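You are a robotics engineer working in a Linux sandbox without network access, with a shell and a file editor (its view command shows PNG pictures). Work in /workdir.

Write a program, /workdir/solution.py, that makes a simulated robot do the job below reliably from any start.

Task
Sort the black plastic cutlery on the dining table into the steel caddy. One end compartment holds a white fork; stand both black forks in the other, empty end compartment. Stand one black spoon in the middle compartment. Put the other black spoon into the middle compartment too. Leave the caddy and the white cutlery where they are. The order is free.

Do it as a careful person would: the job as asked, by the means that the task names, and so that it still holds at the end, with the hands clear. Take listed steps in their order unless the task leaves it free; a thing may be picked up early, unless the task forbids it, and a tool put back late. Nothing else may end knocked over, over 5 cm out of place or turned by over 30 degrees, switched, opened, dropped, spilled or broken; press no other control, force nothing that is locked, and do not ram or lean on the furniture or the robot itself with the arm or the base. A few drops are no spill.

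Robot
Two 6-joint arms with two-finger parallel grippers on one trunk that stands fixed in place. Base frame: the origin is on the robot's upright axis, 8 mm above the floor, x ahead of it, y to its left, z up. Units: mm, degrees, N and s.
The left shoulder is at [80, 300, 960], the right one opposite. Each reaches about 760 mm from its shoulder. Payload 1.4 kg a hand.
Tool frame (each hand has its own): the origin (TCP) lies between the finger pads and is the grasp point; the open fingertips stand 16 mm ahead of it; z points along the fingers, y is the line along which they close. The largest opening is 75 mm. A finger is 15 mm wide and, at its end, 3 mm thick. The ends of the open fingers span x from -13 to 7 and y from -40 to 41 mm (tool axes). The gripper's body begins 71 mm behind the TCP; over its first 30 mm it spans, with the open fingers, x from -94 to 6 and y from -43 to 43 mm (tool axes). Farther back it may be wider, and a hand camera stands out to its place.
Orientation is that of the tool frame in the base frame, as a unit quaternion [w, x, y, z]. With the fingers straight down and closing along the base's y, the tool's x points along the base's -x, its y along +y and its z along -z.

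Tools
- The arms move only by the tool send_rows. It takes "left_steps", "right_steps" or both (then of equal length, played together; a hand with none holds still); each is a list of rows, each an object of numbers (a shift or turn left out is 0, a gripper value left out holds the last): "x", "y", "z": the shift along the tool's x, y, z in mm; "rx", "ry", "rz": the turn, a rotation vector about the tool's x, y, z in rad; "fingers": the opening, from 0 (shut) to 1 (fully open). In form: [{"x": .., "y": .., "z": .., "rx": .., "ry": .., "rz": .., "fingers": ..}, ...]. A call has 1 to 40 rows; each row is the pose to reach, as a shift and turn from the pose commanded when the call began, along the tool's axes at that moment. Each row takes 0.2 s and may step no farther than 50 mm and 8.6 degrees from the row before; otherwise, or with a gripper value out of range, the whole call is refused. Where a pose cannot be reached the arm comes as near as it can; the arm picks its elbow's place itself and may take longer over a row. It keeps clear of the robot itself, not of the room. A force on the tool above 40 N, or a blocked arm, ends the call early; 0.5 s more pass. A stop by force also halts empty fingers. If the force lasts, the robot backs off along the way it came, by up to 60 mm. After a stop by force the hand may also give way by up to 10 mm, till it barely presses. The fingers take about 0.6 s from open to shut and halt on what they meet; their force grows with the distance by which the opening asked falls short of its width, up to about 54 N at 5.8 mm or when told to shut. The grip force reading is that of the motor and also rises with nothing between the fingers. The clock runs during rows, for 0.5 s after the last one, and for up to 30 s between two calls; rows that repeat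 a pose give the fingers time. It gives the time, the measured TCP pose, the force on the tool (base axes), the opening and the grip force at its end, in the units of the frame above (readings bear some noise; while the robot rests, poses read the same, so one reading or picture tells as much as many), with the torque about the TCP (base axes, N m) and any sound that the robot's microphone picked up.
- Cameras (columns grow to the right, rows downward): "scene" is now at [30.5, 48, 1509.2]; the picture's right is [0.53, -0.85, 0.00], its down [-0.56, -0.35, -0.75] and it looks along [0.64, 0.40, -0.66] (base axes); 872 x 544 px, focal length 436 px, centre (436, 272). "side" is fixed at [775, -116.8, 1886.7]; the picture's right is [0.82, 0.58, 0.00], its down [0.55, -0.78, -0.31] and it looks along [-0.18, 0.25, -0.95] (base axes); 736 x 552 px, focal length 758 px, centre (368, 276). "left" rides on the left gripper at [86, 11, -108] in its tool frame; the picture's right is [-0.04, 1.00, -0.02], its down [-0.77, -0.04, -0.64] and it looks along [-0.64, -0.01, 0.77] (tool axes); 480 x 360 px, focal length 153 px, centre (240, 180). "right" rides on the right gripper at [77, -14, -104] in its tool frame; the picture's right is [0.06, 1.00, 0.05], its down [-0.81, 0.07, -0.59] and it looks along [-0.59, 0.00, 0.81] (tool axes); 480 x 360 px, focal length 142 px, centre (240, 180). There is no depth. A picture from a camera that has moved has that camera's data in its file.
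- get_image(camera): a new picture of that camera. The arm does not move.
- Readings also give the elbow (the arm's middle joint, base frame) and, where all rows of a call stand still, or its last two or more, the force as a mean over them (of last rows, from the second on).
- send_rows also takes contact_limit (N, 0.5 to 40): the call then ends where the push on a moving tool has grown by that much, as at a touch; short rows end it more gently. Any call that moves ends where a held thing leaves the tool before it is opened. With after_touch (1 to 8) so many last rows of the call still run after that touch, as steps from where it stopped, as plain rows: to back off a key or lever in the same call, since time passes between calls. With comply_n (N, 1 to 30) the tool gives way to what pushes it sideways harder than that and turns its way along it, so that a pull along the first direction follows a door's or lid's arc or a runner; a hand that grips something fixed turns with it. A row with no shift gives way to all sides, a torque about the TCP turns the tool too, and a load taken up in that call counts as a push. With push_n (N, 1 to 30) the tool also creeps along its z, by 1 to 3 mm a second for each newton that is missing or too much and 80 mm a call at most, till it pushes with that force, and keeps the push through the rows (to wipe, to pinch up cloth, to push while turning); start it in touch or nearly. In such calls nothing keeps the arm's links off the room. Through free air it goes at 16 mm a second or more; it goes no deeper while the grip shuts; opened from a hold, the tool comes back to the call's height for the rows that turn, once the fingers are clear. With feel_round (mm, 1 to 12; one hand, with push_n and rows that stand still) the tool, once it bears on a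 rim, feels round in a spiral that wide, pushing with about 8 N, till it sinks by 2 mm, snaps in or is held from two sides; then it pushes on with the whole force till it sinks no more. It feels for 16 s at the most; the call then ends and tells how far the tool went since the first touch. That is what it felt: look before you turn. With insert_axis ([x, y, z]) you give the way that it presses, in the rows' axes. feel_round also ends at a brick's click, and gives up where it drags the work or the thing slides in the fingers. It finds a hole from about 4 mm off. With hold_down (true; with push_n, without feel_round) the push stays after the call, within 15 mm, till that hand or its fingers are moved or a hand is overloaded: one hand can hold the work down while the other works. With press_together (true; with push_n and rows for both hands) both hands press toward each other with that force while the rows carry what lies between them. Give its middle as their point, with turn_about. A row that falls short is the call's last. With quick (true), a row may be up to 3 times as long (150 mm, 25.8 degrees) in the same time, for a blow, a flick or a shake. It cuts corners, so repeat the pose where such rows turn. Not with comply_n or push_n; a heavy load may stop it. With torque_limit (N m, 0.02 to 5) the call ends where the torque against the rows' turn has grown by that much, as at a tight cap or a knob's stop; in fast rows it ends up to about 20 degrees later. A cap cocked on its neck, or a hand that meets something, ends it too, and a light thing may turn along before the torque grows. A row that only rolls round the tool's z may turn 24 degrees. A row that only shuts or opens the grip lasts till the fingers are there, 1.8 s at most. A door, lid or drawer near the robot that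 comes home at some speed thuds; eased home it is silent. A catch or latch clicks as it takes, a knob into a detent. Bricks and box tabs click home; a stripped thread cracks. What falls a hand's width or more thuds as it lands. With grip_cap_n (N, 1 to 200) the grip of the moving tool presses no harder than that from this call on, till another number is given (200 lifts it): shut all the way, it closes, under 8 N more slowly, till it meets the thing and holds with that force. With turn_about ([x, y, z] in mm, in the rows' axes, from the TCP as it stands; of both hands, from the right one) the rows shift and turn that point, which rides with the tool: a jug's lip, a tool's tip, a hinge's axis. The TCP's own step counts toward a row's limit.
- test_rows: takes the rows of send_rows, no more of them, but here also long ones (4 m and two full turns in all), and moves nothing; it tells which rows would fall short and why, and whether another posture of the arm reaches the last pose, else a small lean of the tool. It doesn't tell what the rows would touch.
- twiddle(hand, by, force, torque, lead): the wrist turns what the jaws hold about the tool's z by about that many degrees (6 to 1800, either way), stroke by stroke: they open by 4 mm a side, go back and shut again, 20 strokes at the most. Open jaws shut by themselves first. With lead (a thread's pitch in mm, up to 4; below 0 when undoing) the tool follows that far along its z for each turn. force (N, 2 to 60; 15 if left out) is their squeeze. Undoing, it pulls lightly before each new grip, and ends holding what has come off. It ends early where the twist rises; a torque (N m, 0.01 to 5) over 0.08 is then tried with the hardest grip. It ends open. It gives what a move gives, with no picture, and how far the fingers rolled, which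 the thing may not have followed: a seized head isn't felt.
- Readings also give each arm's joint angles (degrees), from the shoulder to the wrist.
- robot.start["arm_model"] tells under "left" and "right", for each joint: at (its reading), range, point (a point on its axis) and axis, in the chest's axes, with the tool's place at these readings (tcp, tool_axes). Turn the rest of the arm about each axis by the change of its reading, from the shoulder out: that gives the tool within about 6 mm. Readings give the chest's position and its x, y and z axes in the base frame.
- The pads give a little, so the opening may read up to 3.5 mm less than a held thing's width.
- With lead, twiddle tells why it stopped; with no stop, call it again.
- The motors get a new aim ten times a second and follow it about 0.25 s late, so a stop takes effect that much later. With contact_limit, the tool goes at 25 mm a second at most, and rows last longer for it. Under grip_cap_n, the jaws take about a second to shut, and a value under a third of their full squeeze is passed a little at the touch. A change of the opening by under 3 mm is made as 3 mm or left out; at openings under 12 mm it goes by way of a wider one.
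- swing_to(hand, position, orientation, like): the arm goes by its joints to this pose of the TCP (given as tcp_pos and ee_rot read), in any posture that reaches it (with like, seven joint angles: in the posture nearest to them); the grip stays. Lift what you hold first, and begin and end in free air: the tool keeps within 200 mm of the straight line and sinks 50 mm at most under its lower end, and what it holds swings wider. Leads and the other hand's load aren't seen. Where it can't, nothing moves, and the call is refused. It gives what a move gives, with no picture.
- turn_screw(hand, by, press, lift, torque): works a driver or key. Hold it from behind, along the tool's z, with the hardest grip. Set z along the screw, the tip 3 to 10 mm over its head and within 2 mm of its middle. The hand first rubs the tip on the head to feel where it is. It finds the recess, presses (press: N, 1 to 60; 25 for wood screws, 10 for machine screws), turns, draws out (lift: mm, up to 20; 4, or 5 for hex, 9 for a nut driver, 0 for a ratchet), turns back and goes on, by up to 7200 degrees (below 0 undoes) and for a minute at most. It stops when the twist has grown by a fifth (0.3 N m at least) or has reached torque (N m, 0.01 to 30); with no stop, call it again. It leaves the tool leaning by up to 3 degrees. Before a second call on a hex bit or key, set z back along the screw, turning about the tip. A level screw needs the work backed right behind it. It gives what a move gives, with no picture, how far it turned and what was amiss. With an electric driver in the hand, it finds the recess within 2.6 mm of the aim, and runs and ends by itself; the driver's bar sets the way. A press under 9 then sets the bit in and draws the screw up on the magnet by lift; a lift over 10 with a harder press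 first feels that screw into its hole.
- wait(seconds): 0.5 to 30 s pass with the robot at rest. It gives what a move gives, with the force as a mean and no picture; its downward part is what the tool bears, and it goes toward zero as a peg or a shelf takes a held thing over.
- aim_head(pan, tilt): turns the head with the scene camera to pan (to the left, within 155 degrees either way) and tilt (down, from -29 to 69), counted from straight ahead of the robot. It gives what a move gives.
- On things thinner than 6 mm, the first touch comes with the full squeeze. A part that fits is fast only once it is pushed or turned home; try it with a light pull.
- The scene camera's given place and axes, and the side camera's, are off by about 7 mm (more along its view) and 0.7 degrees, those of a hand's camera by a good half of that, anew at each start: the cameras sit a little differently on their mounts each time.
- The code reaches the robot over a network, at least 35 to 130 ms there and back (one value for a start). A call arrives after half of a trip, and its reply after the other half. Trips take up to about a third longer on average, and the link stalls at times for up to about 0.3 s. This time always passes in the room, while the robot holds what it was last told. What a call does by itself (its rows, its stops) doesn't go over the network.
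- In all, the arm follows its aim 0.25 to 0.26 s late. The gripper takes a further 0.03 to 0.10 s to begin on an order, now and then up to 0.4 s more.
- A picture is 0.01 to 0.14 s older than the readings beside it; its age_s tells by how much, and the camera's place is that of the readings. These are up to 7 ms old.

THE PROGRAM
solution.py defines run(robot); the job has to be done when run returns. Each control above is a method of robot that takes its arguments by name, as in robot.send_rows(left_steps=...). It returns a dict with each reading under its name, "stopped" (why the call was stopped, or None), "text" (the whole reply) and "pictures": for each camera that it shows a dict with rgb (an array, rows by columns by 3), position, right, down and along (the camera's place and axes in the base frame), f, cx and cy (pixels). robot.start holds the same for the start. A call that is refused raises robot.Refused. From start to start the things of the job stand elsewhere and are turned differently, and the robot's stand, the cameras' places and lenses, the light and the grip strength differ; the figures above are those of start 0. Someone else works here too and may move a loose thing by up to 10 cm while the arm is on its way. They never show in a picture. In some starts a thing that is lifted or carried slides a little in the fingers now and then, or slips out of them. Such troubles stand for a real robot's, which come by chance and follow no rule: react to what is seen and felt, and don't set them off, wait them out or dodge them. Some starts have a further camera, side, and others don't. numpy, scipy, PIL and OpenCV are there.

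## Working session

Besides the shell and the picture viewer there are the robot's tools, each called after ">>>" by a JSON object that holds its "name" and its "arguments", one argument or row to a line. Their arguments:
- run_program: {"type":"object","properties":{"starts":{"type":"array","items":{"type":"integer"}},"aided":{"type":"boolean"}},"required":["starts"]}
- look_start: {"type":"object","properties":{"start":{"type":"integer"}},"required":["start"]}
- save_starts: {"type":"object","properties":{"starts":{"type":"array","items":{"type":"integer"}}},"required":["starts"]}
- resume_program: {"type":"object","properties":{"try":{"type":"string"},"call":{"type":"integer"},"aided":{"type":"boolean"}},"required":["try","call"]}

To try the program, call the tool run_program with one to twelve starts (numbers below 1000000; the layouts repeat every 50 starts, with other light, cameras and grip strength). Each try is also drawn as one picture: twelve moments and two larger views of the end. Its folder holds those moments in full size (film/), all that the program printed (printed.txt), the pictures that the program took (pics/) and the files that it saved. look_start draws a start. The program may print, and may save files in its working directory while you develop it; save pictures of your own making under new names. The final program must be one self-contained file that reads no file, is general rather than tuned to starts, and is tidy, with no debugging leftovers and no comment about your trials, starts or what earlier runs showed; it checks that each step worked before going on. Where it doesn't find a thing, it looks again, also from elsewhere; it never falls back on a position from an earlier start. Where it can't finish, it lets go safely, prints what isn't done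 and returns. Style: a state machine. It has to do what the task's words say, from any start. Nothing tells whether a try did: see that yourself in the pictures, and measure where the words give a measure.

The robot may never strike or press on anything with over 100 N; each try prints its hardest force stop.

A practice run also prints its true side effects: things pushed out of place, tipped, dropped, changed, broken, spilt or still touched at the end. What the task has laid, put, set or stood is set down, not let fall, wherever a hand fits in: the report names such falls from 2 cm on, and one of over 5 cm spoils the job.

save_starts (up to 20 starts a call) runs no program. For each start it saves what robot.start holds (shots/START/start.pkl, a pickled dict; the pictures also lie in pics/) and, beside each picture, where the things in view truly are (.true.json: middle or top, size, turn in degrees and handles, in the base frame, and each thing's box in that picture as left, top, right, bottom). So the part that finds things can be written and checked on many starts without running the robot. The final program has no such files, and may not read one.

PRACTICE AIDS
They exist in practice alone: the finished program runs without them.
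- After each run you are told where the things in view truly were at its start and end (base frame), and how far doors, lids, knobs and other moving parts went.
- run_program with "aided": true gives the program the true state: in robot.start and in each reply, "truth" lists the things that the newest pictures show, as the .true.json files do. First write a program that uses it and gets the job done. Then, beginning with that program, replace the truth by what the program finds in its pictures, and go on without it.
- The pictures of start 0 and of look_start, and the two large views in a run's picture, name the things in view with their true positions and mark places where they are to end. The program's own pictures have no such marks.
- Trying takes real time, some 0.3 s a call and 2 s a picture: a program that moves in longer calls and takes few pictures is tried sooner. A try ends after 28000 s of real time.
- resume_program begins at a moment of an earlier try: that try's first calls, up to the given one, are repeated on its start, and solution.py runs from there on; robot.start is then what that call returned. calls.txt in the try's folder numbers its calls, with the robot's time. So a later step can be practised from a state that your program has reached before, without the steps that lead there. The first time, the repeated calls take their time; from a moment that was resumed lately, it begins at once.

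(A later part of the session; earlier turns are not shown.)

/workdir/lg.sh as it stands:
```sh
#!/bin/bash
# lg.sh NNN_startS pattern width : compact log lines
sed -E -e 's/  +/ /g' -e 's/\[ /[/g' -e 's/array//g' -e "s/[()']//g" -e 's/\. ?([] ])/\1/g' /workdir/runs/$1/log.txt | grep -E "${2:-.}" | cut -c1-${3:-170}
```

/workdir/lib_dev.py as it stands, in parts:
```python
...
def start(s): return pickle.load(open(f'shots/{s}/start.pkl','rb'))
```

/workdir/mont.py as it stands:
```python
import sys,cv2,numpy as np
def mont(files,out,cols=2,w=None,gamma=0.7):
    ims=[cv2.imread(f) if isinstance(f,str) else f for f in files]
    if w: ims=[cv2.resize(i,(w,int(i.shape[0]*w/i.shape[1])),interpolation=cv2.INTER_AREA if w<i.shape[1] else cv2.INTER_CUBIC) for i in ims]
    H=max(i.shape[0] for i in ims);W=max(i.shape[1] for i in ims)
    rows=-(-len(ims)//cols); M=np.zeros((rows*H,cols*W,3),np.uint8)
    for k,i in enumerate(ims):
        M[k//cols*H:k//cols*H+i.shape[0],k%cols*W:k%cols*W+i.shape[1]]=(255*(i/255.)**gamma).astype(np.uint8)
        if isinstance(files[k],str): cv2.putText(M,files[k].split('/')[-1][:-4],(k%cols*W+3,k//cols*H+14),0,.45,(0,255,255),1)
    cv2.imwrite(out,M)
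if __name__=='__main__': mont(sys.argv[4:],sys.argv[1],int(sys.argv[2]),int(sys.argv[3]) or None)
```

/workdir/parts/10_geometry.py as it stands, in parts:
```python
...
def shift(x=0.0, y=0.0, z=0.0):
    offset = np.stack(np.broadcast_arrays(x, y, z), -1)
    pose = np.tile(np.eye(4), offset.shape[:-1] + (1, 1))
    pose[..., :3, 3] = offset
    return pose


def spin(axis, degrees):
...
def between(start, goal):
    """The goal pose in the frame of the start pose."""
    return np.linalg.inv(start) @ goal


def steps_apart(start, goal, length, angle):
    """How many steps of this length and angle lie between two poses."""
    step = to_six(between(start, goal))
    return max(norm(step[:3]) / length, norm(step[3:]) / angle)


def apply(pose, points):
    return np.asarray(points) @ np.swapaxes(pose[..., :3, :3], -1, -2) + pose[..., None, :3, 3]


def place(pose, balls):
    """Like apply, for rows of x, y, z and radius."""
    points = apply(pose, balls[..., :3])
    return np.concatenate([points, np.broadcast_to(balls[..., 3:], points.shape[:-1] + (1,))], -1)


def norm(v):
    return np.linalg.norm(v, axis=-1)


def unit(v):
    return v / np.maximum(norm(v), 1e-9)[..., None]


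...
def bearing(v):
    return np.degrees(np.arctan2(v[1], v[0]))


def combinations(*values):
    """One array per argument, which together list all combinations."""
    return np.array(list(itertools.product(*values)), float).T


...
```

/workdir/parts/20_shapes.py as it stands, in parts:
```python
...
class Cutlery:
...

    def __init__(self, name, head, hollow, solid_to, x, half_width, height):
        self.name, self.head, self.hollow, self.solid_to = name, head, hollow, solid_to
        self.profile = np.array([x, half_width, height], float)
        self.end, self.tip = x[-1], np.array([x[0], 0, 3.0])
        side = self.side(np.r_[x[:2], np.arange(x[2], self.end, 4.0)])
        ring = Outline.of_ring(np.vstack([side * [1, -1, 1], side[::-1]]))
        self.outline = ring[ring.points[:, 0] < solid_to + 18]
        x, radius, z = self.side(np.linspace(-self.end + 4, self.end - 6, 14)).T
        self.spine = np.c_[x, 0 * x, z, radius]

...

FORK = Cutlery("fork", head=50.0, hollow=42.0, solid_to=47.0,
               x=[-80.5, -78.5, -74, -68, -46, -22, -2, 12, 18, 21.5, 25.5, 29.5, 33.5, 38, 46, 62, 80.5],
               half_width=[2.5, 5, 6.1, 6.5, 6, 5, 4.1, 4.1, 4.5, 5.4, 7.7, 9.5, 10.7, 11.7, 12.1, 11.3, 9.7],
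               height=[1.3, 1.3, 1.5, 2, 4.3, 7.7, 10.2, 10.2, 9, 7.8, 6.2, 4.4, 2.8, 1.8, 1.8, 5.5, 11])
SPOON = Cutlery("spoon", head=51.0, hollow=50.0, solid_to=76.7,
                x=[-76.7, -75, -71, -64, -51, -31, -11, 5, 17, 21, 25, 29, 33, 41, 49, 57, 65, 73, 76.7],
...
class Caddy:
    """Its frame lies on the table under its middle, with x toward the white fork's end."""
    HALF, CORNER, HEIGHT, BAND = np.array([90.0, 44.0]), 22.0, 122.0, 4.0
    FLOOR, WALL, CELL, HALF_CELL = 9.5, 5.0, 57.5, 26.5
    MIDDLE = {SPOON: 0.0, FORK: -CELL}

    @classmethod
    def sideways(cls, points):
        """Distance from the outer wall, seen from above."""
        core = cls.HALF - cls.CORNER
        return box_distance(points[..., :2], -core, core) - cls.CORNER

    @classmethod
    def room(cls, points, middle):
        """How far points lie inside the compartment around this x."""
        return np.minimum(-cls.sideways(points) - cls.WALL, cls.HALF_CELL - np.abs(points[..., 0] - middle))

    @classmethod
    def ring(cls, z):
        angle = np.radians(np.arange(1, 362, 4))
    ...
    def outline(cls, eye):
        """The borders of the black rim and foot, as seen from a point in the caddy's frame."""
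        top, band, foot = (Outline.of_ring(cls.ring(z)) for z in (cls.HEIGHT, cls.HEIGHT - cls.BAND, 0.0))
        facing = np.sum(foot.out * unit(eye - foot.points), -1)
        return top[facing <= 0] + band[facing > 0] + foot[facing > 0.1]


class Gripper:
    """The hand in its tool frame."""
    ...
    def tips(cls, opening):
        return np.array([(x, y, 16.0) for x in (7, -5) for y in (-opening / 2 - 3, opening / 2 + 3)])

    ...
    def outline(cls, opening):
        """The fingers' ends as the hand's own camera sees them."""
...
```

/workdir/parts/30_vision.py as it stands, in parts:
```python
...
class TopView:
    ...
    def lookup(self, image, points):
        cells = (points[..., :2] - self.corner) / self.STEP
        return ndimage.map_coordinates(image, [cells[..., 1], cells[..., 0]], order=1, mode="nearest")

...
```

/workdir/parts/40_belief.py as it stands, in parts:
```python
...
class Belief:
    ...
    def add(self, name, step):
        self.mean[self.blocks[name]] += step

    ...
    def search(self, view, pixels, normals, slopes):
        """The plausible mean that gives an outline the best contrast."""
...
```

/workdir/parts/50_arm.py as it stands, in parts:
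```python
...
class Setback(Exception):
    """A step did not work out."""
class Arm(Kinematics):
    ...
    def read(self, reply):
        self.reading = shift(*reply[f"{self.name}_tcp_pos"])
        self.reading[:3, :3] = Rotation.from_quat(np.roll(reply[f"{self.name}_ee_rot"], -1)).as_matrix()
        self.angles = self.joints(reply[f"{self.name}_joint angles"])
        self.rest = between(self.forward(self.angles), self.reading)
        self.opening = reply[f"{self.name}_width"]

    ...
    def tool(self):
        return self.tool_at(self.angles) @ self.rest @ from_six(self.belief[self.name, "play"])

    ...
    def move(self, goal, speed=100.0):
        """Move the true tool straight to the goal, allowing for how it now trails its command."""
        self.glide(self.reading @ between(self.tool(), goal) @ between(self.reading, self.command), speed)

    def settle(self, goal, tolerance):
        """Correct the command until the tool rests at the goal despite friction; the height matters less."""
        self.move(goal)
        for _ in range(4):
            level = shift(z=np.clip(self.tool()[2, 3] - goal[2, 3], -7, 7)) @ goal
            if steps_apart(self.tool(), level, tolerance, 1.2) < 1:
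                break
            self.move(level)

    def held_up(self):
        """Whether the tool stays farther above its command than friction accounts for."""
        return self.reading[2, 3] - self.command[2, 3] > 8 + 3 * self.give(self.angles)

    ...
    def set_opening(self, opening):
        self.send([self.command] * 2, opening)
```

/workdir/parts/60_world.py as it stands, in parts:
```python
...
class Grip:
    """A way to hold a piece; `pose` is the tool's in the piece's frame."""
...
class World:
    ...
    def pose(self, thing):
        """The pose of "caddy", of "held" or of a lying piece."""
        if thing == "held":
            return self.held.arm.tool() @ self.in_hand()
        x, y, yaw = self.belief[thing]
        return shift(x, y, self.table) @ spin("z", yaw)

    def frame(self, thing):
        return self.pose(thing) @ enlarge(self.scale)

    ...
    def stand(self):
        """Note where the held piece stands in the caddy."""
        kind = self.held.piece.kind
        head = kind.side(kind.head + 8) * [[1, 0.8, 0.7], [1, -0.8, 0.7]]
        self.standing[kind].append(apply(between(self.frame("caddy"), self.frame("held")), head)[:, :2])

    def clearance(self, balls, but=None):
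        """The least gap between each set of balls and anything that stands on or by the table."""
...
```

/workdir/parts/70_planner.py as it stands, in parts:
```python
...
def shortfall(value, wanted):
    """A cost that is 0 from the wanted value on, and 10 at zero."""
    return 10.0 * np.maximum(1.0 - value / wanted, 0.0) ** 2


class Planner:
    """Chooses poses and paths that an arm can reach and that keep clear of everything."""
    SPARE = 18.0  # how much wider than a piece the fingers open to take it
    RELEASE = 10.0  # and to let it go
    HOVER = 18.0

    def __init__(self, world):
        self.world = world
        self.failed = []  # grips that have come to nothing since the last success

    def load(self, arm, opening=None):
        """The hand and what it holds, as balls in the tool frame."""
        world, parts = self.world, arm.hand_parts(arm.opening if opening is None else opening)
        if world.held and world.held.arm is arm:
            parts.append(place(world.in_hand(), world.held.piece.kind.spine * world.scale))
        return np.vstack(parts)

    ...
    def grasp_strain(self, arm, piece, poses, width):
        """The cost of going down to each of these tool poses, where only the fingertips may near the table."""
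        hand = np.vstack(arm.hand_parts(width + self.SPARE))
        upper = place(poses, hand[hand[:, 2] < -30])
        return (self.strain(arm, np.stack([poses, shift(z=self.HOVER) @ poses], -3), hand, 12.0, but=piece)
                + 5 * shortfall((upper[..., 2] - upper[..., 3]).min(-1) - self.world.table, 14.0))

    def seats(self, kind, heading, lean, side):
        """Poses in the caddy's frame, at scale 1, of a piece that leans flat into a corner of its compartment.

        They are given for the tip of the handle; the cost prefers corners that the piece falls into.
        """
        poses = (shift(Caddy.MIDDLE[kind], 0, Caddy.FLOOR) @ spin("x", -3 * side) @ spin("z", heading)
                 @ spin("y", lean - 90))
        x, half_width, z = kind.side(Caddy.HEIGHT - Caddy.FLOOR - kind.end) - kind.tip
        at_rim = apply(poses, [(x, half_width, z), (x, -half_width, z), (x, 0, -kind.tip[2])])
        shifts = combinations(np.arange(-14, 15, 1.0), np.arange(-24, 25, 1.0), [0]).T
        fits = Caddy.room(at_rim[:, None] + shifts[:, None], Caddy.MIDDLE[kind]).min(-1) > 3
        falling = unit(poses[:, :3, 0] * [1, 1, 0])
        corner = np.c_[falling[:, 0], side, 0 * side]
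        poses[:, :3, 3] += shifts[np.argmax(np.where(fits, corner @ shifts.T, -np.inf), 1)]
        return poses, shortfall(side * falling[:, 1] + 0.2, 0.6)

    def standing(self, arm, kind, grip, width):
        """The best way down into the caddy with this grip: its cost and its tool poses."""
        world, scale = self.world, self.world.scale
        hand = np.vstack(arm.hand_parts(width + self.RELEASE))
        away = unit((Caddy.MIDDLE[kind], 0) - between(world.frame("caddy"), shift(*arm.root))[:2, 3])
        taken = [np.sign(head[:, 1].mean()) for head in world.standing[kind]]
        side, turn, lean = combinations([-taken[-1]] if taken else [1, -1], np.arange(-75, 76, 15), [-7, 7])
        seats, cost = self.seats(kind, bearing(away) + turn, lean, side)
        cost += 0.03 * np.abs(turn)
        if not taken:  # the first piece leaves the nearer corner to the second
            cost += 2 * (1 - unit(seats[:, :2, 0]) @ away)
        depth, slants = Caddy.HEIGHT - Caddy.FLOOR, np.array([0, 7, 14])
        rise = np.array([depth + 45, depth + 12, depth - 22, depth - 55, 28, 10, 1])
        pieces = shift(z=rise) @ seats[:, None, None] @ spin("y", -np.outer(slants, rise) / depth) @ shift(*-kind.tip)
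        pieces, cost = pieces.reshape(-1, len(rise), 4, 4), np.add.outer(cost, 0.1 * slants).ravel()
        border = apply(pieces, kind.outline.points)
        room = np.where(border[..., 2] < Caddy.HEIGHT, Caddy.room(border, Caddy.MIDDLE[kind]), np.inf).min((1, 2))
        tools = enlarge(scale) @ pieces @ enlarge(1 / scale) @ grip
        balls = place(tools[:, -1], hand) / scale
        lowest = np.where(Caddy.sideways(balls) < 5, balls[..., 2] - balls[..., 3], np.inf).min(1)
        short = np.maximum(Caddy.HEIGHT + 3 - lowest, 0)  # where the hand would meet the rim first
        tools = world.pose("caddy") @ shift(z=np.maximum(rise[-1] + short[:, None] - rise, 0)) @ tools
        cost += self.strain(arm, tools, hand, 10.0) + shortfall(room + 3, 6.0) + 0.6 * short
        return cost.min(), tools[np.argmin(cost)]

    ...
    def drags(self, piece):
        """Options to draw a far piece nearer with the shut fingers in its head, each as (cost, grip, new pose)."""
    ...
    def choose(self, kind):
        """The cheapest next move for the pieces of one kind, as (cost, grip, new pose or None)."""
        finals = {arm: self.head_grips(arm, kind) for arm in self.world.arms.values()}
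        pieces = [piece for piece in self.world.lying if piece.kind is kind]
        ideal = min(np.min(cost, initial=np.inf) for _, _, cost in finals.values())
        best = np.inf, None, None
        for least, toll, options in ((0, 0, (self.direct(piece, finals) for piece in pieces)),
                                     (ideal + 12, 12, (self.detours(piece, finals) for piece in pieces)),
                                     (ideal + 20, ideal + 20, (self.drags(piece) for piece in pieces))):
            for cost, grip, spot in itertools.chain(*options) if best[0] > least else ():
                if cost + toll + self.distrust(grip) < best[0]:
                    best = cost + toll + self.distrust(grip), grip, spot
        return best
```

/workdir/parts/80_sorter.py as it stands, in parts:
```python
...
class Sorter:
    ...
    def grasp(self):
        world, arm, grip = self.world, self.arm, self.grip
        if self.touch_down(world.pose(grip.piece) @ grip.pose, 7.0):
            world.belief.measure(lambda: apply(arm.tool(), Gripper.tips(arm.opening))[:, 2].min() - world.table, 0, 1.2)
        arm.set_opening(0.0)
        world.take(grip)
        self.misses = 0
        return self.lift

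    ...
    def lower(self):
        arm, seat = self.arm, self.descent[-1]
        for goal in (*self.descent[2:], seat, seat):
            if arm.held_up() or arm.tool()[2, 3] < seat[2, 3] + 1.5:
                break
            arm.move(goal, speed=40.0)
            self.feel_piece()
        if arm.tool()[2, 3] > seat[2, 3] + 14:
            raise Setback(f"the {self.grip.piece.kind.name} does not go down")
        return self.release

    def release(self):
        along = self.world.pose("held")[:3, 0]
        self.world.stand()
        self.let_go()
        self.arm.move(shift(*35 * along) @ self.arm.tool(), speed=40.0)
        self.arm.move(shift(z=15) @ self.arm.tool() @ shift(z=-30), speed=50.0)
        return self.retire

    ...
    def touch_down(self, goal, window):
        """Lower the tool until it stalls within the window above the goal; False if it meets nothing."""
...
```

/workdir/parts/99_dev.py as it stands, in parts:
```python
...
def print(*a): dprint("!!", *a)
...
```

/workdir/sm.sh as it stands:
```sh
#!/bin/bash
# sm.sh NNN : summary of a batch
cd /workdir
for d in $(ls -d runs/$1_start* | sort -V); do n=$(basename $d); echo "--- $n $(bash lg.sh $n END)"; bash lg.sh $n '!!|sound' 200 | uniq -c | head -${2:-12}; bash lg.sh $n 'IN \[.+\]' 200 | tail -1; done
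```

```bash
cd /workdir && cat > tmp/t_rel.py <<'E'
import re,sys,glob,pickle,numpy as np
np.set_printoptions(precision=0,suppress=True,linewidth=200)
for d in sorted(sum((glob.glob(f'runs/{a}*') for a in sys.argv[1:]),[])):
    L=open(d+'/log.txt').read().split('\n'); seat=tip=None; st=''; prev={}
    for l in L:
        if l.startswith('=='): st=l.split()[1]
        if 'seat' in l: seat=re.search(r'seat (\[.*?\]) head (-?\d+)',l).groups()
        if st=='lower' and 'tip' in l: tip=re.search(r'tip (\[.*?\])',l).group(1); lag=re.search(r'lag \[(.*?)\]',l).group(1).split()[2]
        m=re.match(r'\s+(\d+) scene caddy',l)
        if st=='survey' and m and tip:
            T=pickle.load(open(f'{d}/fit/{int(m.group(1)):03d}_scene.pkl','rb'))['truth']
            c=[t for t in T if 'middle caddy' in t['name']][0]; a=np.radians(c['yaw']); R=np.array([[np.cos(a),np.sin(a),0],[-np.sin(a),np.cos(a),0],[0,0,1]])
            o=[]
            for i,t in enumerate(T[:6]):
                if 'plastic' in t['name'] and t['centre'][2]>c['top'][2]+25:
                    p=R@(np.array(t['centre'])-c['top']); 
                    if i not in prev or np.linalg.norm(prev[i]-p)>5: o.append(f"{'NEW' if i not in prev else 'mov'} {t['name'][8]} {p[:2]} dir {(t['yaw']-c['yaw']+180)%360-180:.0f} t{t['tilt']}")
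                    prev[i]=p
            print(d[9:],re.sub(r' +',' ',f"seat {seat[0]} h{seat[1]} tip {tip} lag {lag} -> {' | '.join(o)}")); tip=None
print(T[0])
E
python3 tmp/t_rel.py 014
```

```text
start1 seat [ 6.2 -15.7] h-59 tip [ 9.6 -16. 10.6] lag 7.8 -> NEW s [ 0. -1.] dir -58 t51
start1 seat [12.2 5.3] h1 tip [ 7.6 16.1 11.2] lag 8.9 -> NEW s [12. 22.] dir -3 t65
start1 seat [ 10.3 -11.7] h-31 tip [-51.1 -15. 11. ] lag 6.4 -> NEW f [-38. -24.] dir -40 t75
start1 seat [-10.3 11.7] h-31 tip [-62.2 12.3 11.1] lag 3.8 -> NEW f [-78. 27.] dir 136 t102
start16 seat [12.1 -3.7] h7 tip [ 10. -17.6 11.9] lag 8.8 -> NEW s [ 25. -25.] dir -24 t76
start16 seat [-12.1 3.7] h6 tip [ 1.8 17.2 11.4] lag 7.8 -> NEW s [-10. 17.] dir 179 t113
start16 seat [12. -3.2] h11 tip [-50.6 -23.7 11.3] lag 7.2 -> NEW f [-71. -29.] dir -164 t111
start16 seat [12. 7.2] h8 tip [-53.2 17.8 11.6] lag 8.4 -> NEW f [-76. 13.] dir -168 t115 | mov s [-9. -8.] dir -140 t113
start20 seat [-12.3 4.9] h-2 tip [ 2.6 18.4 12.8] lag 7. -> NEW s [-10. 19.] dir 166 t113
start20 seat [-12.3 -5.4] h3 tip [ 2.8 -16.9 13. ] lag 6.8 -> NEW s [-10. -22.] dir -173 t113
start20 seat [-12.2 5. ] h3 tip [-64.8 18.1 11.9] lag 10.9 -> NEW f [-87. 19.] dir 174 t98
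start20 seat [-12.2 -5.5] h2 tip [-66.9 -17.2 10.4] lag 7.3 -> NEW f [-85. -21.] dir -166 t101
start24 seat [12.1 3.9] h-5 tip [ 8.2 16.8 11.2] lag 8.3 -> NEW s [ 8. 19.] dir 7 t61
start24 seat [-12. -7.2] h9 tip [ 1.4 -11.8 11.5] lag 8. -> NEW s [-18. -20.] dir -146 t103
start24 seat [12.1 3.5] h-8 tip [-50.6 21.2 11.2] lag 5.8 -> NEW f [-50. 23.] dir 3 t60
start24 seat [-12.1 -3.5] h-6 tip [-60.2 -19.9 10. ] lag 4.2 -> NEW f [-81. -19.] dir -176 t103
start26 seat [11.7 -2.4] h14 tip [ 10.7 -15.8 12.8] lag 12.9 -> NEW s [ 26. -18.] dir -22 t78
start26 seat [-12.3 5.5] h-3 tip [ 1.1 14.8 11.4] lag 6.6 -> NEW s [-9. 20.] dir 173 t113
start26 seat [12.1 -5. ] h1 tip [-49.9 -19.3 11.3] lag 9.9 -> NEW f [-35. -26.] dir -31 t78
start26 seat [-12.2 4.9] h-1 tip [-62.4 17.5 10.8] lag 7.4 -> NEW f [-79. 21.] dir 169 t106
start3 seat [ -9.8 -12.4] h36 tip [ 5. -6.2 11.8] lag 9.4 -> NEW s [ -3. -15.] dir -139 t113
start3 seat [-12.2 3.9] h5 tip [ 1.1 18.9 12. ] lag 11.8 -> NEW s [-20. 23.] dir 175 t100
start3 seat [11.9 -3.3] h10 tip [-51.5 -23. 11.7] lag 10.9 -> NEW f [-50. -28.] dir -38 t84
start3 seat [-12. 3.3] h7 tip [-64.4 18.2 9.9] lag 7.9 -> NEW f [-85. 21.] dir 178 t99
{'name': 'plastic fork', 'centre': [660.0, -473.0, 915.0], 'size': [171.0, 26.0, 12.0], 'yaw': -90.0, 'tilt': 84, 'foot_top_z': [828.0, 1002.0]}
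```

```bash
cd /workdir && ls runs/014_start3/fit | grep -E "^(013|291)" ; python3 mont.py tmp/m.png 2 760 runs/014_start3/fit/013_right.jpg runs/014_start3/fit/291_right.jpg runs/014_start16/fit/298_right.jpg runs/014_start16/fit/301_right.jpg
```

```text
013_right.jpg
013_right.pkl
291_right.jpg
291_right.pkl
```

View /workdir/tmp/m.png

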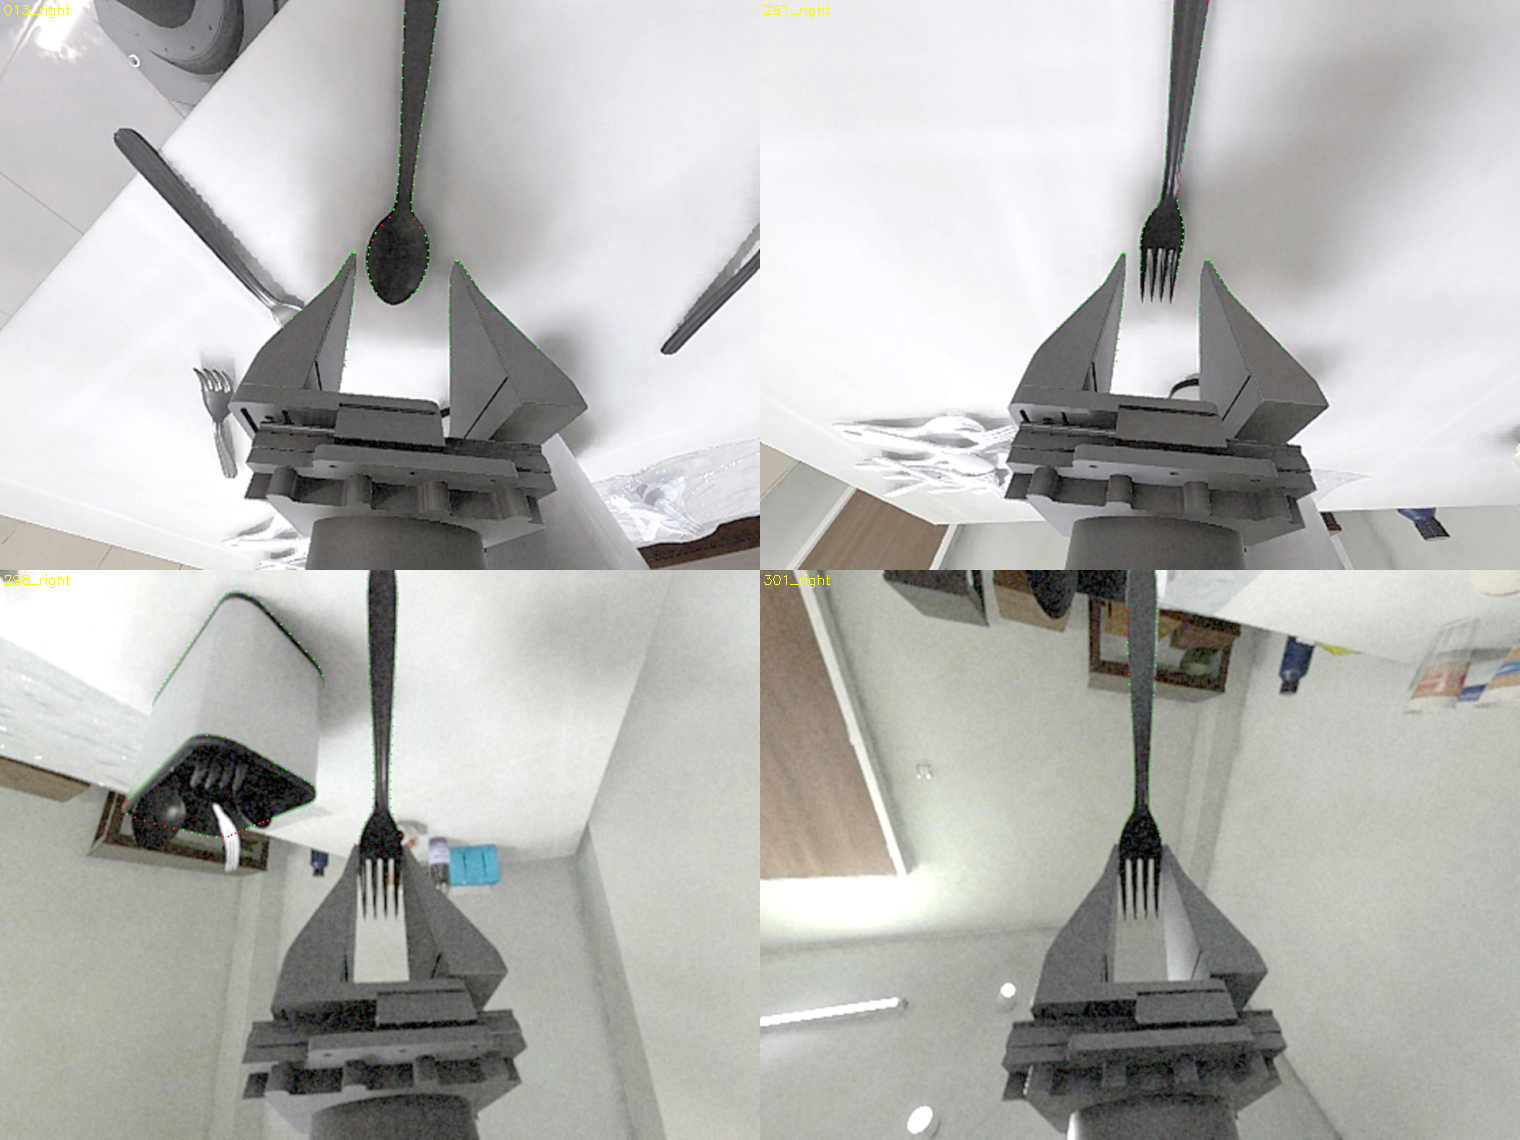

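```bash
cd /workdir && cat > sub.py <<'E'
def sub(f,a,b):
    s=open(f).read(); assert s.count(a)==1,(f,a,s.count(a)); open(f,'w').write(s.replace(a,b))
def subdef(f,name,new):
    """replace a method by name"""
    import re
    s=open(f).read(); m=list(re.finditer(r'^    def '+name+r'\(.*?(?=^\n    (?:def |@|# --)|^\n\n|\Z)',s,re.S|re.M)); assert len(m)==1,(f,name,len(m))
    open(f,'w').write(s[:m[0].start()]+new.lstrip('\n')+s[m[0].end():])
G='parts/10_geometry.py'; H='parts/20_shapes.py'; V='parts/30_vision.py'; B='parts/40_belief.py'
A='parts/50_arm.py'; W='parts/60_world.py'; P='parts/70_planner.py'; S='parts/80_sorter.py'; D='parts/99_dev.py'
E
python3 - <<'E'
from sub import *
sub(H,'head=50.0, hollow=42.0, solid_to','head=55.0, solid_to')
sub(H,'head=51.0, hollow=50.0, solid_to','head=51.0, solid_to')
sub(H,'''    def __init__(self, name, head, hollow, solid_to, x, half_width, height):
        self.name, self.head, self.hollow, self.solid_to = name, head, hollow, solid_to
''','''    def __init__(self, name, head, solid_to, x, half_width, height):
        self.name, self.head, self.solid_to = name, head, solid_to
''')
sub(H,'FLOOR, WALL, CELL, HALF_CELL = 9.5, 5.0, 57.5, 26.5','FLOOR, WALL, DIVIDER, CELL, HALF_CELL = 9.5, 5.0, 101.0, 57.5, 26.5')
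subdef(H,'room','''
    def room(cls, points, middle):
        """How far points lie inside the walls of the compartment around this x."""
        return np.minimum(np.where(points[..., 2] < cls.HEIGHT, -cls.sideways(points) - cls.WALL, np.inf),
                          np.where(points[..., 2] < cls.DIVIDER, cls.HALF_CELL - abs(points[..., 0] - middle), np.inf))
''')
sub(P,'''last success
''','''last success
        self.blocked = []  # places in the caddy's frame where the held piece would not go down
''')
subdef(P,'seats','''
    def seats(self, kind, heading, lean, side):
        """Poses in the caddy's frame, at scale 1, of a piece that just leans into a corner of its compartment.

        They are given for the tip of the handle. The cost prefers free corners that the piece falls into.
        """
        middle, others = Caddy.MIDDLE[kind], self.world.standing[kind]
        poses = shift(middle, 0, Caddy.FLOOR) @ spin("x", -4 * side) @ spin("z", heading) @ spin("y", lean - 90)
        edges = kind.side(np.array([Caddy.DIVIDER, Caddy.HEIGHT]) - Caddy.FLOOR - kind.end - 2)
        touching = apply(poses, np.vstack([edges, edges * [1, -1, 1], edges[1] * [1, 0, 0.3]]) - kind.tip)
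        shifts = combinations(np.arange(-20, 21, 1.0), np.arange(-24, 25, 1.0), [0]).T
        fits = Caddy.room(touching[:, None] + shifts[:, None], middle).min(-1) > 2.5
        falling = unit(poses[:, :3, 0] * [1, 1, 0])
        corner = np.c_[falling[:, 0], side, 0 * side]
        poses[:, :3, 3] += shifts[np.argmax(np.where(fits, corner @ shifts.T, -np.inf), 1)]
        cost = shortfall(side * falling[:, 1] + 0.3, 0.5) + shortfall(np.abs(falling[:, 0]), 0.9)
        for head in others:
            cost += 3 * shortfall(norm(apply(poses, [(1.8 * kind.end, 0, 0)])[:, 0, :2] - head.mean(0)), 35.0)
        for point in self.blocked:
            cost += 3 * shortfall(norm(poses[:, :2, 3] - point), 25.0)
        return poses, cost
''')
sub(P,'''        taken = [np.sign(head[:, 1].mean()) for head in world.standing[kind]]
        side, turn, lean = combinations([-taken[-1]] if taken else [1, -1], np.arange(-75, 76, 15), [-7, 7])
        seats, cost = self.seats(kind, bearing(away) + turn, lean, side)
        cost += 0.03 * np.abs(turn)
        if not taken:  # the first piece leaves the nearer corner to the second
            cost += 2 * (1 - unit(seats[:, :2, 0]) @ away)
''','''        side, turn, lean = combinations([1, -1], np.arange(-75, 76, 15), self.LEANS)
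        seats, cost = self.seats(kind, bearing(away) + turn, lean, side)
        # Both forks fit against the end wall; the first spoon leaves the nearer divider to the second.
        wanted = (-1, 0) if kind is FORK else -away if world.standing[kind] else away
        cost += 0.03 * np.abs(turn) + 3 * (1 - unit(seats[:, :2, 0]) @ wanted)
''')
sub(P,'''        pieces = shift(z=rise) @ seats[:, None, None] @ spin("y", -np.outer(slants, rise) / depth) @ shift(*-kind.tip)
''','''        inward = 0.7 * np.outer(Caddy.MIDDLE[kind] - seats[:, 0, 3], np.interp(rise, [28, depth - 22], [0, 1]))
        pieces = shift(inward[:, None], 0, rise) @ seats[:, None, None]
        pieces = pieces @ spin("y", -np.outer(slants, rise) / depth) @ shift(*-kind.tip)
''')
sub(P,'''        border = apply(pieces, kind.outline.points)
        room = np.where(border[..., 2] < Caddy.HEIGHT, Caddy.room(border, Caddy.MIDDLE[kind]), np.inf).min((1, 2))
''','''        room = Caddy.room(apply(pieces, kind.outline.points), Caddy.MIDDLE[kind]).min((1, 2))
''')
sub(P,'shortfall(room + 3, 6.0)','shortfall(room + 4, 6.0)')
sub(P,'''    HOVER = 18.0
''','''    HOVER = 18.0
    LEANS = (-2.0, 8.5)  # a little to either side of the lean at which a piece balances on its tip
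''')
subdef(P,'drags','''
    def rakes(self, piece):
        """Options to draw a far piece nearer with the shut fingers behind it, each as (cost, grip, new pose)."""
        world, lies = self.world, self.world.pose(piece)
        arm = min(world.arms.values(), key=lambda arm: norm(lies[:3, 3] - arm.root))
        if norm(lies[:2, 3] - arm.root[:2]) < 600:
            return
        behind = np.sign((lies[:3, 3] - arm.root) @ lies[:3, 1])
        turn, tilt, roll = combinations(np.add.outer([0, 180], [-30, -15, 0, 15, 30]).ravel(),
                                        [-30, -15, 0, 15, 25], behind * np.arange(0, 57, 8))
        poses = (shift(8, behind * (14 + 0.15 * np.abs(roll))) @ spin("x", roll) @ spin("z", turn)
                 @ spin("y", 180 + tilt) @ shift(4, 0, -16))
        poses[:, 2, 3] -= apply(poses, Gripper.tips(0.0))[..., 2].min(1)
        strain = (self.grasp_strain(arm, piece, lies @ poses, 0.0) + 20 * (1 + poses[:, 2, 2])
                  + 10 * np.abs(poses[:, 0, 1]))
        grip = Grip(arm, piece, poses[np.argmin(strain)], 0.0)
        aside, length = combinations([-30, -15, 0, 15, 30], [40, 70, 100, 130, 160])
        ways = -behind * length[:, None] * (lies @ spin("z", aside))[:, :2, 1]
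        paths = shift(*np.multiply.outer(ways.T, [0.25, 0.5, 0.75, 1.0])) @ lies
        spines = place(paths, piece.kind.spine * world.scale)
        cost = (strain.min() + self.grasp_strain(arm, piece, paths @ grip.pose, 0.0).max(1) + 0.1 * np.abs(aside)
                + shortfall(world.clearance(spines, but=piece), 20.0).mean(1)
                + shortfall(world.top.lookup(world.inland, spines[:, -1]).min(1), 50.0) ** 2
                + 0.1 * np.abs(norm(paths[:, -1, :2, 3] - arm.root[:2]) - 520))
        yield from ((c, grip, path[-1]) for c, path in zip(cost, paths))
''')
sub(P,'(ideal + 20, ideal + 20, (self.drags(piece)','(ideal + 25, ideal + 25, (self.rakes(piece)')
sub(S,'self.drag\n','self.rake\n')
subdef(S,'drag','''
    def rake(self):
        arm, lies = self.arm, self.world.pose(self.grip.piece)
        arm.set_opening(0.0)
        self.touch_down(lies @ self.grip.pose, 13.0)
        arm.move(shift(*(self.spot - lies)[:2, 3]) @ arm.tool(), speed=40.0)
        return self.retire
''')
sub(S,'@ grip.pose, 7.0):','@ grip.pose, 13.0):')
sub(S,'''            raise Setback(f"the {self.grip.piece.kind.name} does not go down")
''','''            tip = apply(between(self.world.frame("caddy"), self.world.frame("held")), [self.grip.piece.kind.tip])
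            self.planner.blocked.append(tip[0, :2])
            raise Setback(f"the {self.grip.piece.kind.name} does not go down")
''')
sub(S,'''        self.world.stand()
''','''        self.world.stand()
        self.planner.blocked.clear()
''')
sub(A,'''            if steps_apart(self.tool(), level, tolerance, 1.2) < 1:
''','''            if steps_apart(self.tool(), level, tolerance, 1.2) < 1 or self.held_up():
''')
E
python3 tmp/t_plan.py 0 1 3 16 20 26 && bash build.sh dev
```

```text
0 [sL:56 r708>497 x51 t-45 r0] sL:11(10) [fL:22 r587>497 x5 t-0 r-18] fL:5(4) [DRAG fR:39 r673>547 x2 t-23 r40] [fR:28 r547>565 x5 t-35 r0] fL:5(5) 6s
1 sL:9(7) [fL:17 r413>460 x5 t-0 r0] fL:3(3) [fL:19 r437>389 x5 t-10 r0] fL:5(5) 8s
3 sR:9(6) [DRAG sR:63 r714>568 x6 t-0 r-56] sR:19(6) fR:4(4) fR:9(5) 7s
16 sR:16(7) [sR:19 r452>445 x5 t-0 r0] sR:6(6) [fR:18 r441>427 x-33 t-0 r0] fR:3(3) [fR:18 r417>385 x5 t-0 r0] fR:5(5) 12s
20 sL:10(9) [sL:42 r669>570 x56 t-35 r0] sL:9(8) [fL:20 r505>509 x5 t-10 r0] fL:5(5) [fL:35 r661>505 x5 t-31 r-25] fL:5(4) 8s
26 [sL:32 r538>616 x54 t-22 r0] sR:8(8) [sR:43 r656>508 x-32 t-34 r10] sR:11(6) fR:4(3) 6s
1465 solution.py
```

>>> {"name": "run_program", "arguments": {
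  "starts": [3,0,20,2,5,8],
  "aided": true
}}

```text
start 3: the program ran to its end; ended at 414 s after 265 calls; force stops 0; side effects: none; picture: runs/015_start3/film.png
truly, at the start (base frame, mm): plastic fork middle [444.0, -492.0, 825.0], turned 89.0 degrees; left caddy compartment top [675.0, -446.0, 829.0], turned -52.0 degrees; plastic fork middle [476.0, -331.0, 825.0], turned -48.0 degrees; plastic spoon middle [772.0, -264.0, 825.0], turned 101.0 degrees; middle caddy compartment top [713.0, -495.0, 829.0], turned -52.0 degrees; plastic spoon middle [551.0, -250.0, 825.0], turned -82.0 degrees; plastic fork middle [474.0, -701.0, 825.0], turned 49.0 degrees; plastic fork middle [505.0, -694.0, 823.0], turned 52.0 degrees; plastic fork middle [521.0, -701.0, 831.0], turned 24.0 degrees; plastic spoon middle [503.0, -735.0, 831.0], turned 25.0 degrees; plastic fork middle [534.0, -709.0, 825.0], turned 46.0 degrees; plastic fork middle [514.0, -782.0, 825.0], turned 57.0 degrees; plastic fork middle [531.0, -803.0, 828.0], turned 34.0 degrees; plastic spoon middle [556.0, -734.0, 830.0], turned 70.0 degrees; plastic fork middle [554.0, -801.0, 833.0], turned 7.0 degrees; plastic fork middle [545.0, -823.0, 827.0], turned 58.0 degrees
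truly, at the end (base frame, mm): plastic fork middle [663.0, -432.0, 903.0], turned -168.0 degrees; left caddy compartment top [674.0, -445.0, 829.0], turned -52.0 degrees; plastic fork middle [645.0, -450.0, 914.0], turned -161.0 degrees; plastic spoon middle [692.0, -481.0, 910.0], turned 73.0 degrees; middle caddy compartment top [712.0, -494.0, 829.0], turned -52.0 degrees; plastic spoon middle [711.0, -468.0, 910.0], turned -167.0 degrees

start 0: the program ran to its end; ended at 472 s after 331 calls; force stops 0; side effects: none; picture: runs/015_start0/film.png
truly, at the start (base frame, mm): plastic fork middle [664.0, 0.0, 800.0], turned -31.0 degrees; left caddy compartment top [762.0, 179.0, 804.0], turned -9.0 degrees; plastic fork middle [630.0, 155.0, 800.0], turned 87.0 degrees; plastic spoon middle [770.0, 310.0, 800.0], turned -164.0 degrees; middle caddy compartment top [819.0, 170.0, 804.0], turned -9.0 degrees; plastic spoon middle [547.0, 365.0, 800.0], turned 102.0 degrees; plastic fork middle [787.0, -119.0, 800.0], turned 91.0 degrees; cutlery caddy middle [819.0, 170.0, 856.0], turned -9.0 degrees
truly, at the end (base frame, mm): plastic fork middle [735.0, 200.0, 883.0], turned 175.0 degrees; left caddy compartment top [756.0, 180.0, 804.0], turned -9.0 degrees; plastic fork middle [731.0, 162.0, 884.0], turned -145.0 degrees; plastic spoon middle [789.0, 154.0, 880.0], turned -130.0 degrees; middle caddy compartment top [813.0, 171.0, 804.0], turned -9.0 degrees; plastic spoon middle [795.0, 197.0, 880.0], turned 121.0 degrees

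start 20: the program ran to its end; ended at 519 s after 351 calls; force stops 0; side effects: none; picture: runs/015_start20/film.png
truly, at the start (base frame, mm): plastic fork middle [664.0, 27.0, 811.0], turned -173.0 degrees; left caddy compartment top [744.0, 145.0, 815.0], turned -14.0 degrees; plastic fork middle [530.0, 109.0, 811.0], turned -178.0 degrees; plastic spoon middle [732.0, 320.0, 811.0], turned 168.0 degrees; middle caddy compartment top [805.0, 130.0, 815.0], turned -14.0 degrees; plastic spoon middle [483.0, 275.0, 811.0], turned -83.0 degrees; plastic fork middle [794.0, -183.0, 811.0], turned 94.0 degrees; cutlery caddy middle [805.0, 130.0, 871.0], turned -14.0 degrees; plastic fork middle [811.0, -156.0, 809.0], turned 97.0 degrees
truly, at the end (base frame, mm): plastic fork middle [716.0, 127.0, 900.0], turned 162.0 degrees; left caddy compartment top [744.0, 145.0, 815.0], turned -14.0 degrees; plastic fork middle [728.0, 173.0, 902.0], turned 94.0 degrees; plastic spoon middle [791.0, 113.0, 890.0], turned 177.0 degrees; middle caddy compartment top [805.0, 130.0, 815.0], turned -14.0 degrees; plastic spoon middle [799.0, 147.0, 889.0], turned 149.0 degrees

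start 2: the program ran to its end; ended at 339 s after 234 calls; force stops 0; side effects: none; picture: runs/015_start2/film.png
truly, at the start (base frame, mm): plastic fork middle [632.0, -92.0, 817.0], turned 74.0 degrees; left caddy compartment top [733.0, 90.0, 821.0], turned 13.0 degrees; plastic fork middle [543.0, 67.0, 817.0], turned -144.0 degrees; plastic spoon middle [621.0, 226.0, 817.0], turned -75.0 degrees; middle caddy compartment top [793.0, 103.0, 821.0], turned 13.0 degrees; plastic spoon middle [503.0, 284.0, 817.0], turned 65.0 degrees; plastic fork middle [773.0, -184.0, 817.0], turned 93.0 degrees; plastic fork middle [790.0, -156.0, 815.0], turned 96.0 degrees; plastic fork middle [806.0, -151.0, 823.0], turned 68.0 degrees; cutlery caddy middle [793.0, 103.0, 877.0], turned 13.0 degrees
truly, at the end (base frame, mm): plastic fork middle [702.0, 107.0, 907.0], turned 148.0 degrees; left caddy compartment top [732.0, 90.0, 821.0], turned 13.0 degrees; plastic fork middle [712.0, 68.0, 906.0], turned 170.0 degrees; plastic spoon middle [765.0, 120.0, 903.0], turned 135.0 degrees; middle caddy compartment top [792.0, 103.0, 821.0], turned 13.0 degrees; plastic spoon middle [777.0, 72.0, 903.0], turned -116.0 degrees

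start 5: the program ran to its end; ended at 606 s after 411 calls; force stops 0; side effects: none; picture: runs/015_start5/film.png
truly, at the start (base frame, mm): plastic fork middle [611.0, -15.0, 827.0], turned 37.0 degrees; left caddy compartment top [767.0, 192.0, 831.0], turned 14.0 degrees; plastic fork middle [631.0, 122.0, 827.0], turned 16.0 degrees; plastic spoon middle [620.0, 256.0, 827.0], turned 165.0 degrees; middle caddy compartment top [829.0, 207.0, 831.0], turned 14.0 degrees; plastic spoon middle [568.0, 189.0, 827.0], turned -15.0 degrees; cutlery caddy middle [829.0, 207.0, 889.0], turned 14.0 degrees
truly, at the end (base frame, mm): plastic fork middle [734.0, 211.0, 920.0], turned 161.0 degrees; left caddy compartment top [765.0, 192.0, 831.0], turned 14.0 degrees; plastic fork middle [745.0, 170.0, 919.0], turned 174.0 degrees; plastic spoon middle [813.0, 225.0, 908.0], turned -179.0 degrees; middle caddy compartment top [828.0, 207.0, 831.0], turned 14.0 degrees; plastic spoon middle [824.0, 179.0, 908.0], turned -168.0 degrees

start 8: the program ran to its end; ended at 517 s after 318 calls; force stops 0; side effects: none; picture: runs/015_start8/film.png
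truly, at the start (base frame, mm): plastic fork middle [459.0, -221.0, 743.0], turned 145.0 degrees; left caddy compartment top [564.0, -111.0, 747.0], turned -7.0 degrees; plastic fork middle [387.0, -119.0, 743.0], turned -19.0 degrees; plastic spoon middle [573.0, 65.0, 743.0], turned -118.0 degrees; plastic spoon middle [426.0, 138.0, 743.0], turned 112.0 degrees; plastic fork middle [555.0, -389.0, 743.0], turned 86.0 degrees; plastic fork middle [575.0, -366.0, 741.0], turned 87.0 degrees; plastic fork middle [590.0, -363.0, 749.0], turned 60.0 degrees; plastic spoon middle [595.0, -398.0, 749.0], turned 61.0 degrees; plastic fork middle [603.0, -362.0, 743.0], turned 82.0 degrees; plastic spoon middle [633.0, -368.0, 748.0], turned 107.0 degrees; plastic spoon middle [650.0, -326.0, 743.0], turned 96.0 degrees; plastic fork middle [628.0, -426.0, 743.0], turned 93.0 degrees; cutlery caddy middle [626.0, -118.0, 802.0], turned -7.0 degrees; plastic fork middle [649.0, -432.0, 747.0], turned 74.0 degrees; plastic fork middle [667.0, -418.0, 751.0], turned 44.0 degrees
truly, at the end (base frame, mm): plastic fork middle [538.0, -130.0, 832.0], turned 178.0 degrees; left caddy compartment top [564.0, -111.0, 747.0], turned -7.0 degrees; plastic fork middle [572.0, -92.0, 825.0], turned 38.0 degrees; plastic spoon middle [630.0, -120.0, 818.0], turned -83.0 degrees; plastic spoon middle [599.0, -141.0, 828.0], turned -178.0 degrees
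```

```bash
cd /workdir && bash sm.sh 015 && python3 tmp/t_rel.py 015 | cut -c1-150
```

```text
--- 015_start0 END cpu 74 grasps 9 setbacks 2
      1 !! lift: stopped in row 2 left hand: the held thing left the tool; the commanded pose is now the measured one
      1 !! carry: the hand does not see the caddy
 IN [f, [-79., 20., 84], 97, 161.0, f, [-78., -18., 85], 95, 163.0, s, [-19., -18., 81], 94, 157.0, s, [-19., 26., 81], 94, 156.0]
--- 015_start2 END cpu 63 grasps 6 setbacks 1
      1 !! calibrate: the hand does not see the caddy
 IN [f, [-82., 20., 98], 95, 175.0, f, [-81., -20., 97], 97, 173.0, s, [-18., 19., 94], 94, 169.0, s, [-17., -31., 94], 91, 167.0]
--- 015_start3 END cpu 72 grasps 8 setbacks 1
      1 !! lift: the fingers have no hold of the fork
 IN [f, [-88., -9., 85], 112, 161.0, f, [-84., -34., 96], 92, 173.0, s, [-31., -16., 92], 94, 167.0, s, [-30., 7., 92], 95, 166.0]
--- 015_start5 END cpu 112 grasps 13 setbacks 4
      1 !! approach: the spoon is not where it was
      1 !! lift: stopped in row 3 left hand: the held thing left the tool; the commanded pose is now the measured one
      1 !! lift: the fingers have no hold of the fork
      1 !! grasp: stopped in row 1 left hand: the held thing left the tool; the commanded pose is now the measured one
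 IN [f, [-91., 24., 97], 95, 181.0, f, [-91., -19., 96], 99, 180.0, s, [-11., 18., 85], 113, 165.0, s, [-12., -29., 85], 113, 163.0]
--- 015_start8 END cpu 109 grasps 10 setbacks 3
      1 !! approach: the spoon is not where it was
      1 !! lift: stopped in row 3 left hand: the held thing left the tool; the commanded pose is now the measured one
      1 !! lift: the fingers have no hold of the fork
 IN [f, [-86., -24., 96], 98, 172.0, f, [-56., 18., 89], 69, 162.0, s, [5., -4., 82], 64, 153.0, s, [-24., -28., 92], 74, 162.0]
--- 015_start20 END cpu 91 grasps 11 setbacks 3
      1 !! approach: the fork is not where it was
      1 !! lift: the fingers have no hold of the fork
      1 !! carry: stopped in row 9 left hand: the held thing left the tool; the commanded pose is now the measured one
 IN [f, [-86., -24., 95], 100, 175.0, f, [-86., 24., 97], 90, 176.0, s, [-10., -19., 85], 113, 160.0, s, [-11., 16., 84], 113, 161.0]
start0 seat [-3.6 7.1] h-1 tip [-10.5 14.8 12.1] lag 16.1 -> NEW s [-21. 23.] dir 129 t94
start0 seat [-3.6 -6.9] h-1 tip [-10.3 -14.4 12. ] lag 16.8 -> NEW s [-21. -21.] dir -121 t94
start0 seat [-3.5 -6.9] h-1 tip [-64.7 -17.6 11.3] lag 11.1 -> NEW f [-80. -22.] dir -136 t95
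start0 seat [-3.5 6.1] h12 tip [-61.9 19.1 10.7] lag 5.6 -> NEW f [-82. 16.] dir -176 t97
start2 seat [-3.2 -5.3] h-27 tip [-11.1 -23.1 11.5] lag 6.2 -> NEW s [-22. -20.] dir 147 t93
start2 seat [-3.6 6.8] h3 tip [-12.1 16.7 10.7] lag 9.3 -> NEW s [-22. 23.] dir 122 t94 | mov s [-22. -27.] dir -129 t91
start2 seat [-3.1 -5.2] h-28 tip [-68.4 -23.7 12.1] lag 6.8 -> NEW f [-86. -16.] dir 157 t97
start2 seat [-3.6 7. ] h0 tip [-69.8 18.7 12.5] lag 11.8 -> NEW f [-87. 24.] dir 135 t95
start20 seat [-3.6 6.9] h0 tip [-11.3 17.1 12.3] lag 12.4 -> NEW s [-10. 15.] dir 163 t113
start20 seat [-3.6 -7.1] h2 tip [-12.1 -16.2 11.1] lag 4.2 -> NEW s [ -9. -20.] dir -169 t113
start20 seat [-3.5 6. ] h17 tip [-69.7 21.9 11.3] lag 10.1 -> NEW f [-85. 23.] dir 108 t90
start20 seat [-3.5 -6.1] h-13 tip [-69. -22.4 10.9] lag 8. -> NEW f [-86. -24.] dir 176 t100
start3 seat [-2.9 4.8] h39 tip [-11.7 25.5 12. ] lag 8.2 -> NEW s [-21. 22.] dir -146 t93
start3 seat [-3.5 -7.3] h7 tip [-11.8 -15.3 11.4] lag 10.3 -> NEW s [-23. -23.] dir -127 t94
start3 seat [-2.7 4.8] h37 tip [-63.8 27.5 11.1] lag 7.9 -> NEW f [-64. -4.] dir -123 t124
start3 seat [-3.5 -6.6] h-6 tip [-66.8 -18.6 15.4] lag 19.1 -> mov f [-79. -0.] dir -116 t112 | NEW f [-76. -26.] dir -109 t92 | mov s [-23. -8.] dir 
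start5 seat [-3.5 -5.7] h-20 tip [-11.5 -23.9 12.6] lag 15. -> NEW s [-10. -26.] dir 178 t113
start5 seat [-3.6 7.3] h-6 tip [-11.9 14.9 9.9] lag 12.6 -> NEW s [-10. 21.] dir 167 t113
start5 seat [-3.4 -5.6] h-21 tip [-72.7 -24.6 11.9] lag 4.6 -> NEW f [-89. -16.] dir 160 t99
start5 seat [-3.6 7.4] h-9 tip [-75.8 17.7 11.6] lag 8.2 -> NEW f [-90. 27.] dir 147 t95Traceback (most recent call last):
  File "/workdir/tmp/t_rel.py", line 12, in <module>
    c=[t for t in T if 'middle caddy' in t['name']][0]; a=np.radians(c['yaw']); R=np.array([[np.cos(a),np.sin(a),0],[-np.sin(a),np.cos(a),0],[0,0,1]])
      ~~~~~~~~~~~~~~~~~~~~~~~~~~~~~~~~~~~~~~~~~~~~~^^^
IndexError: list index out of range
```

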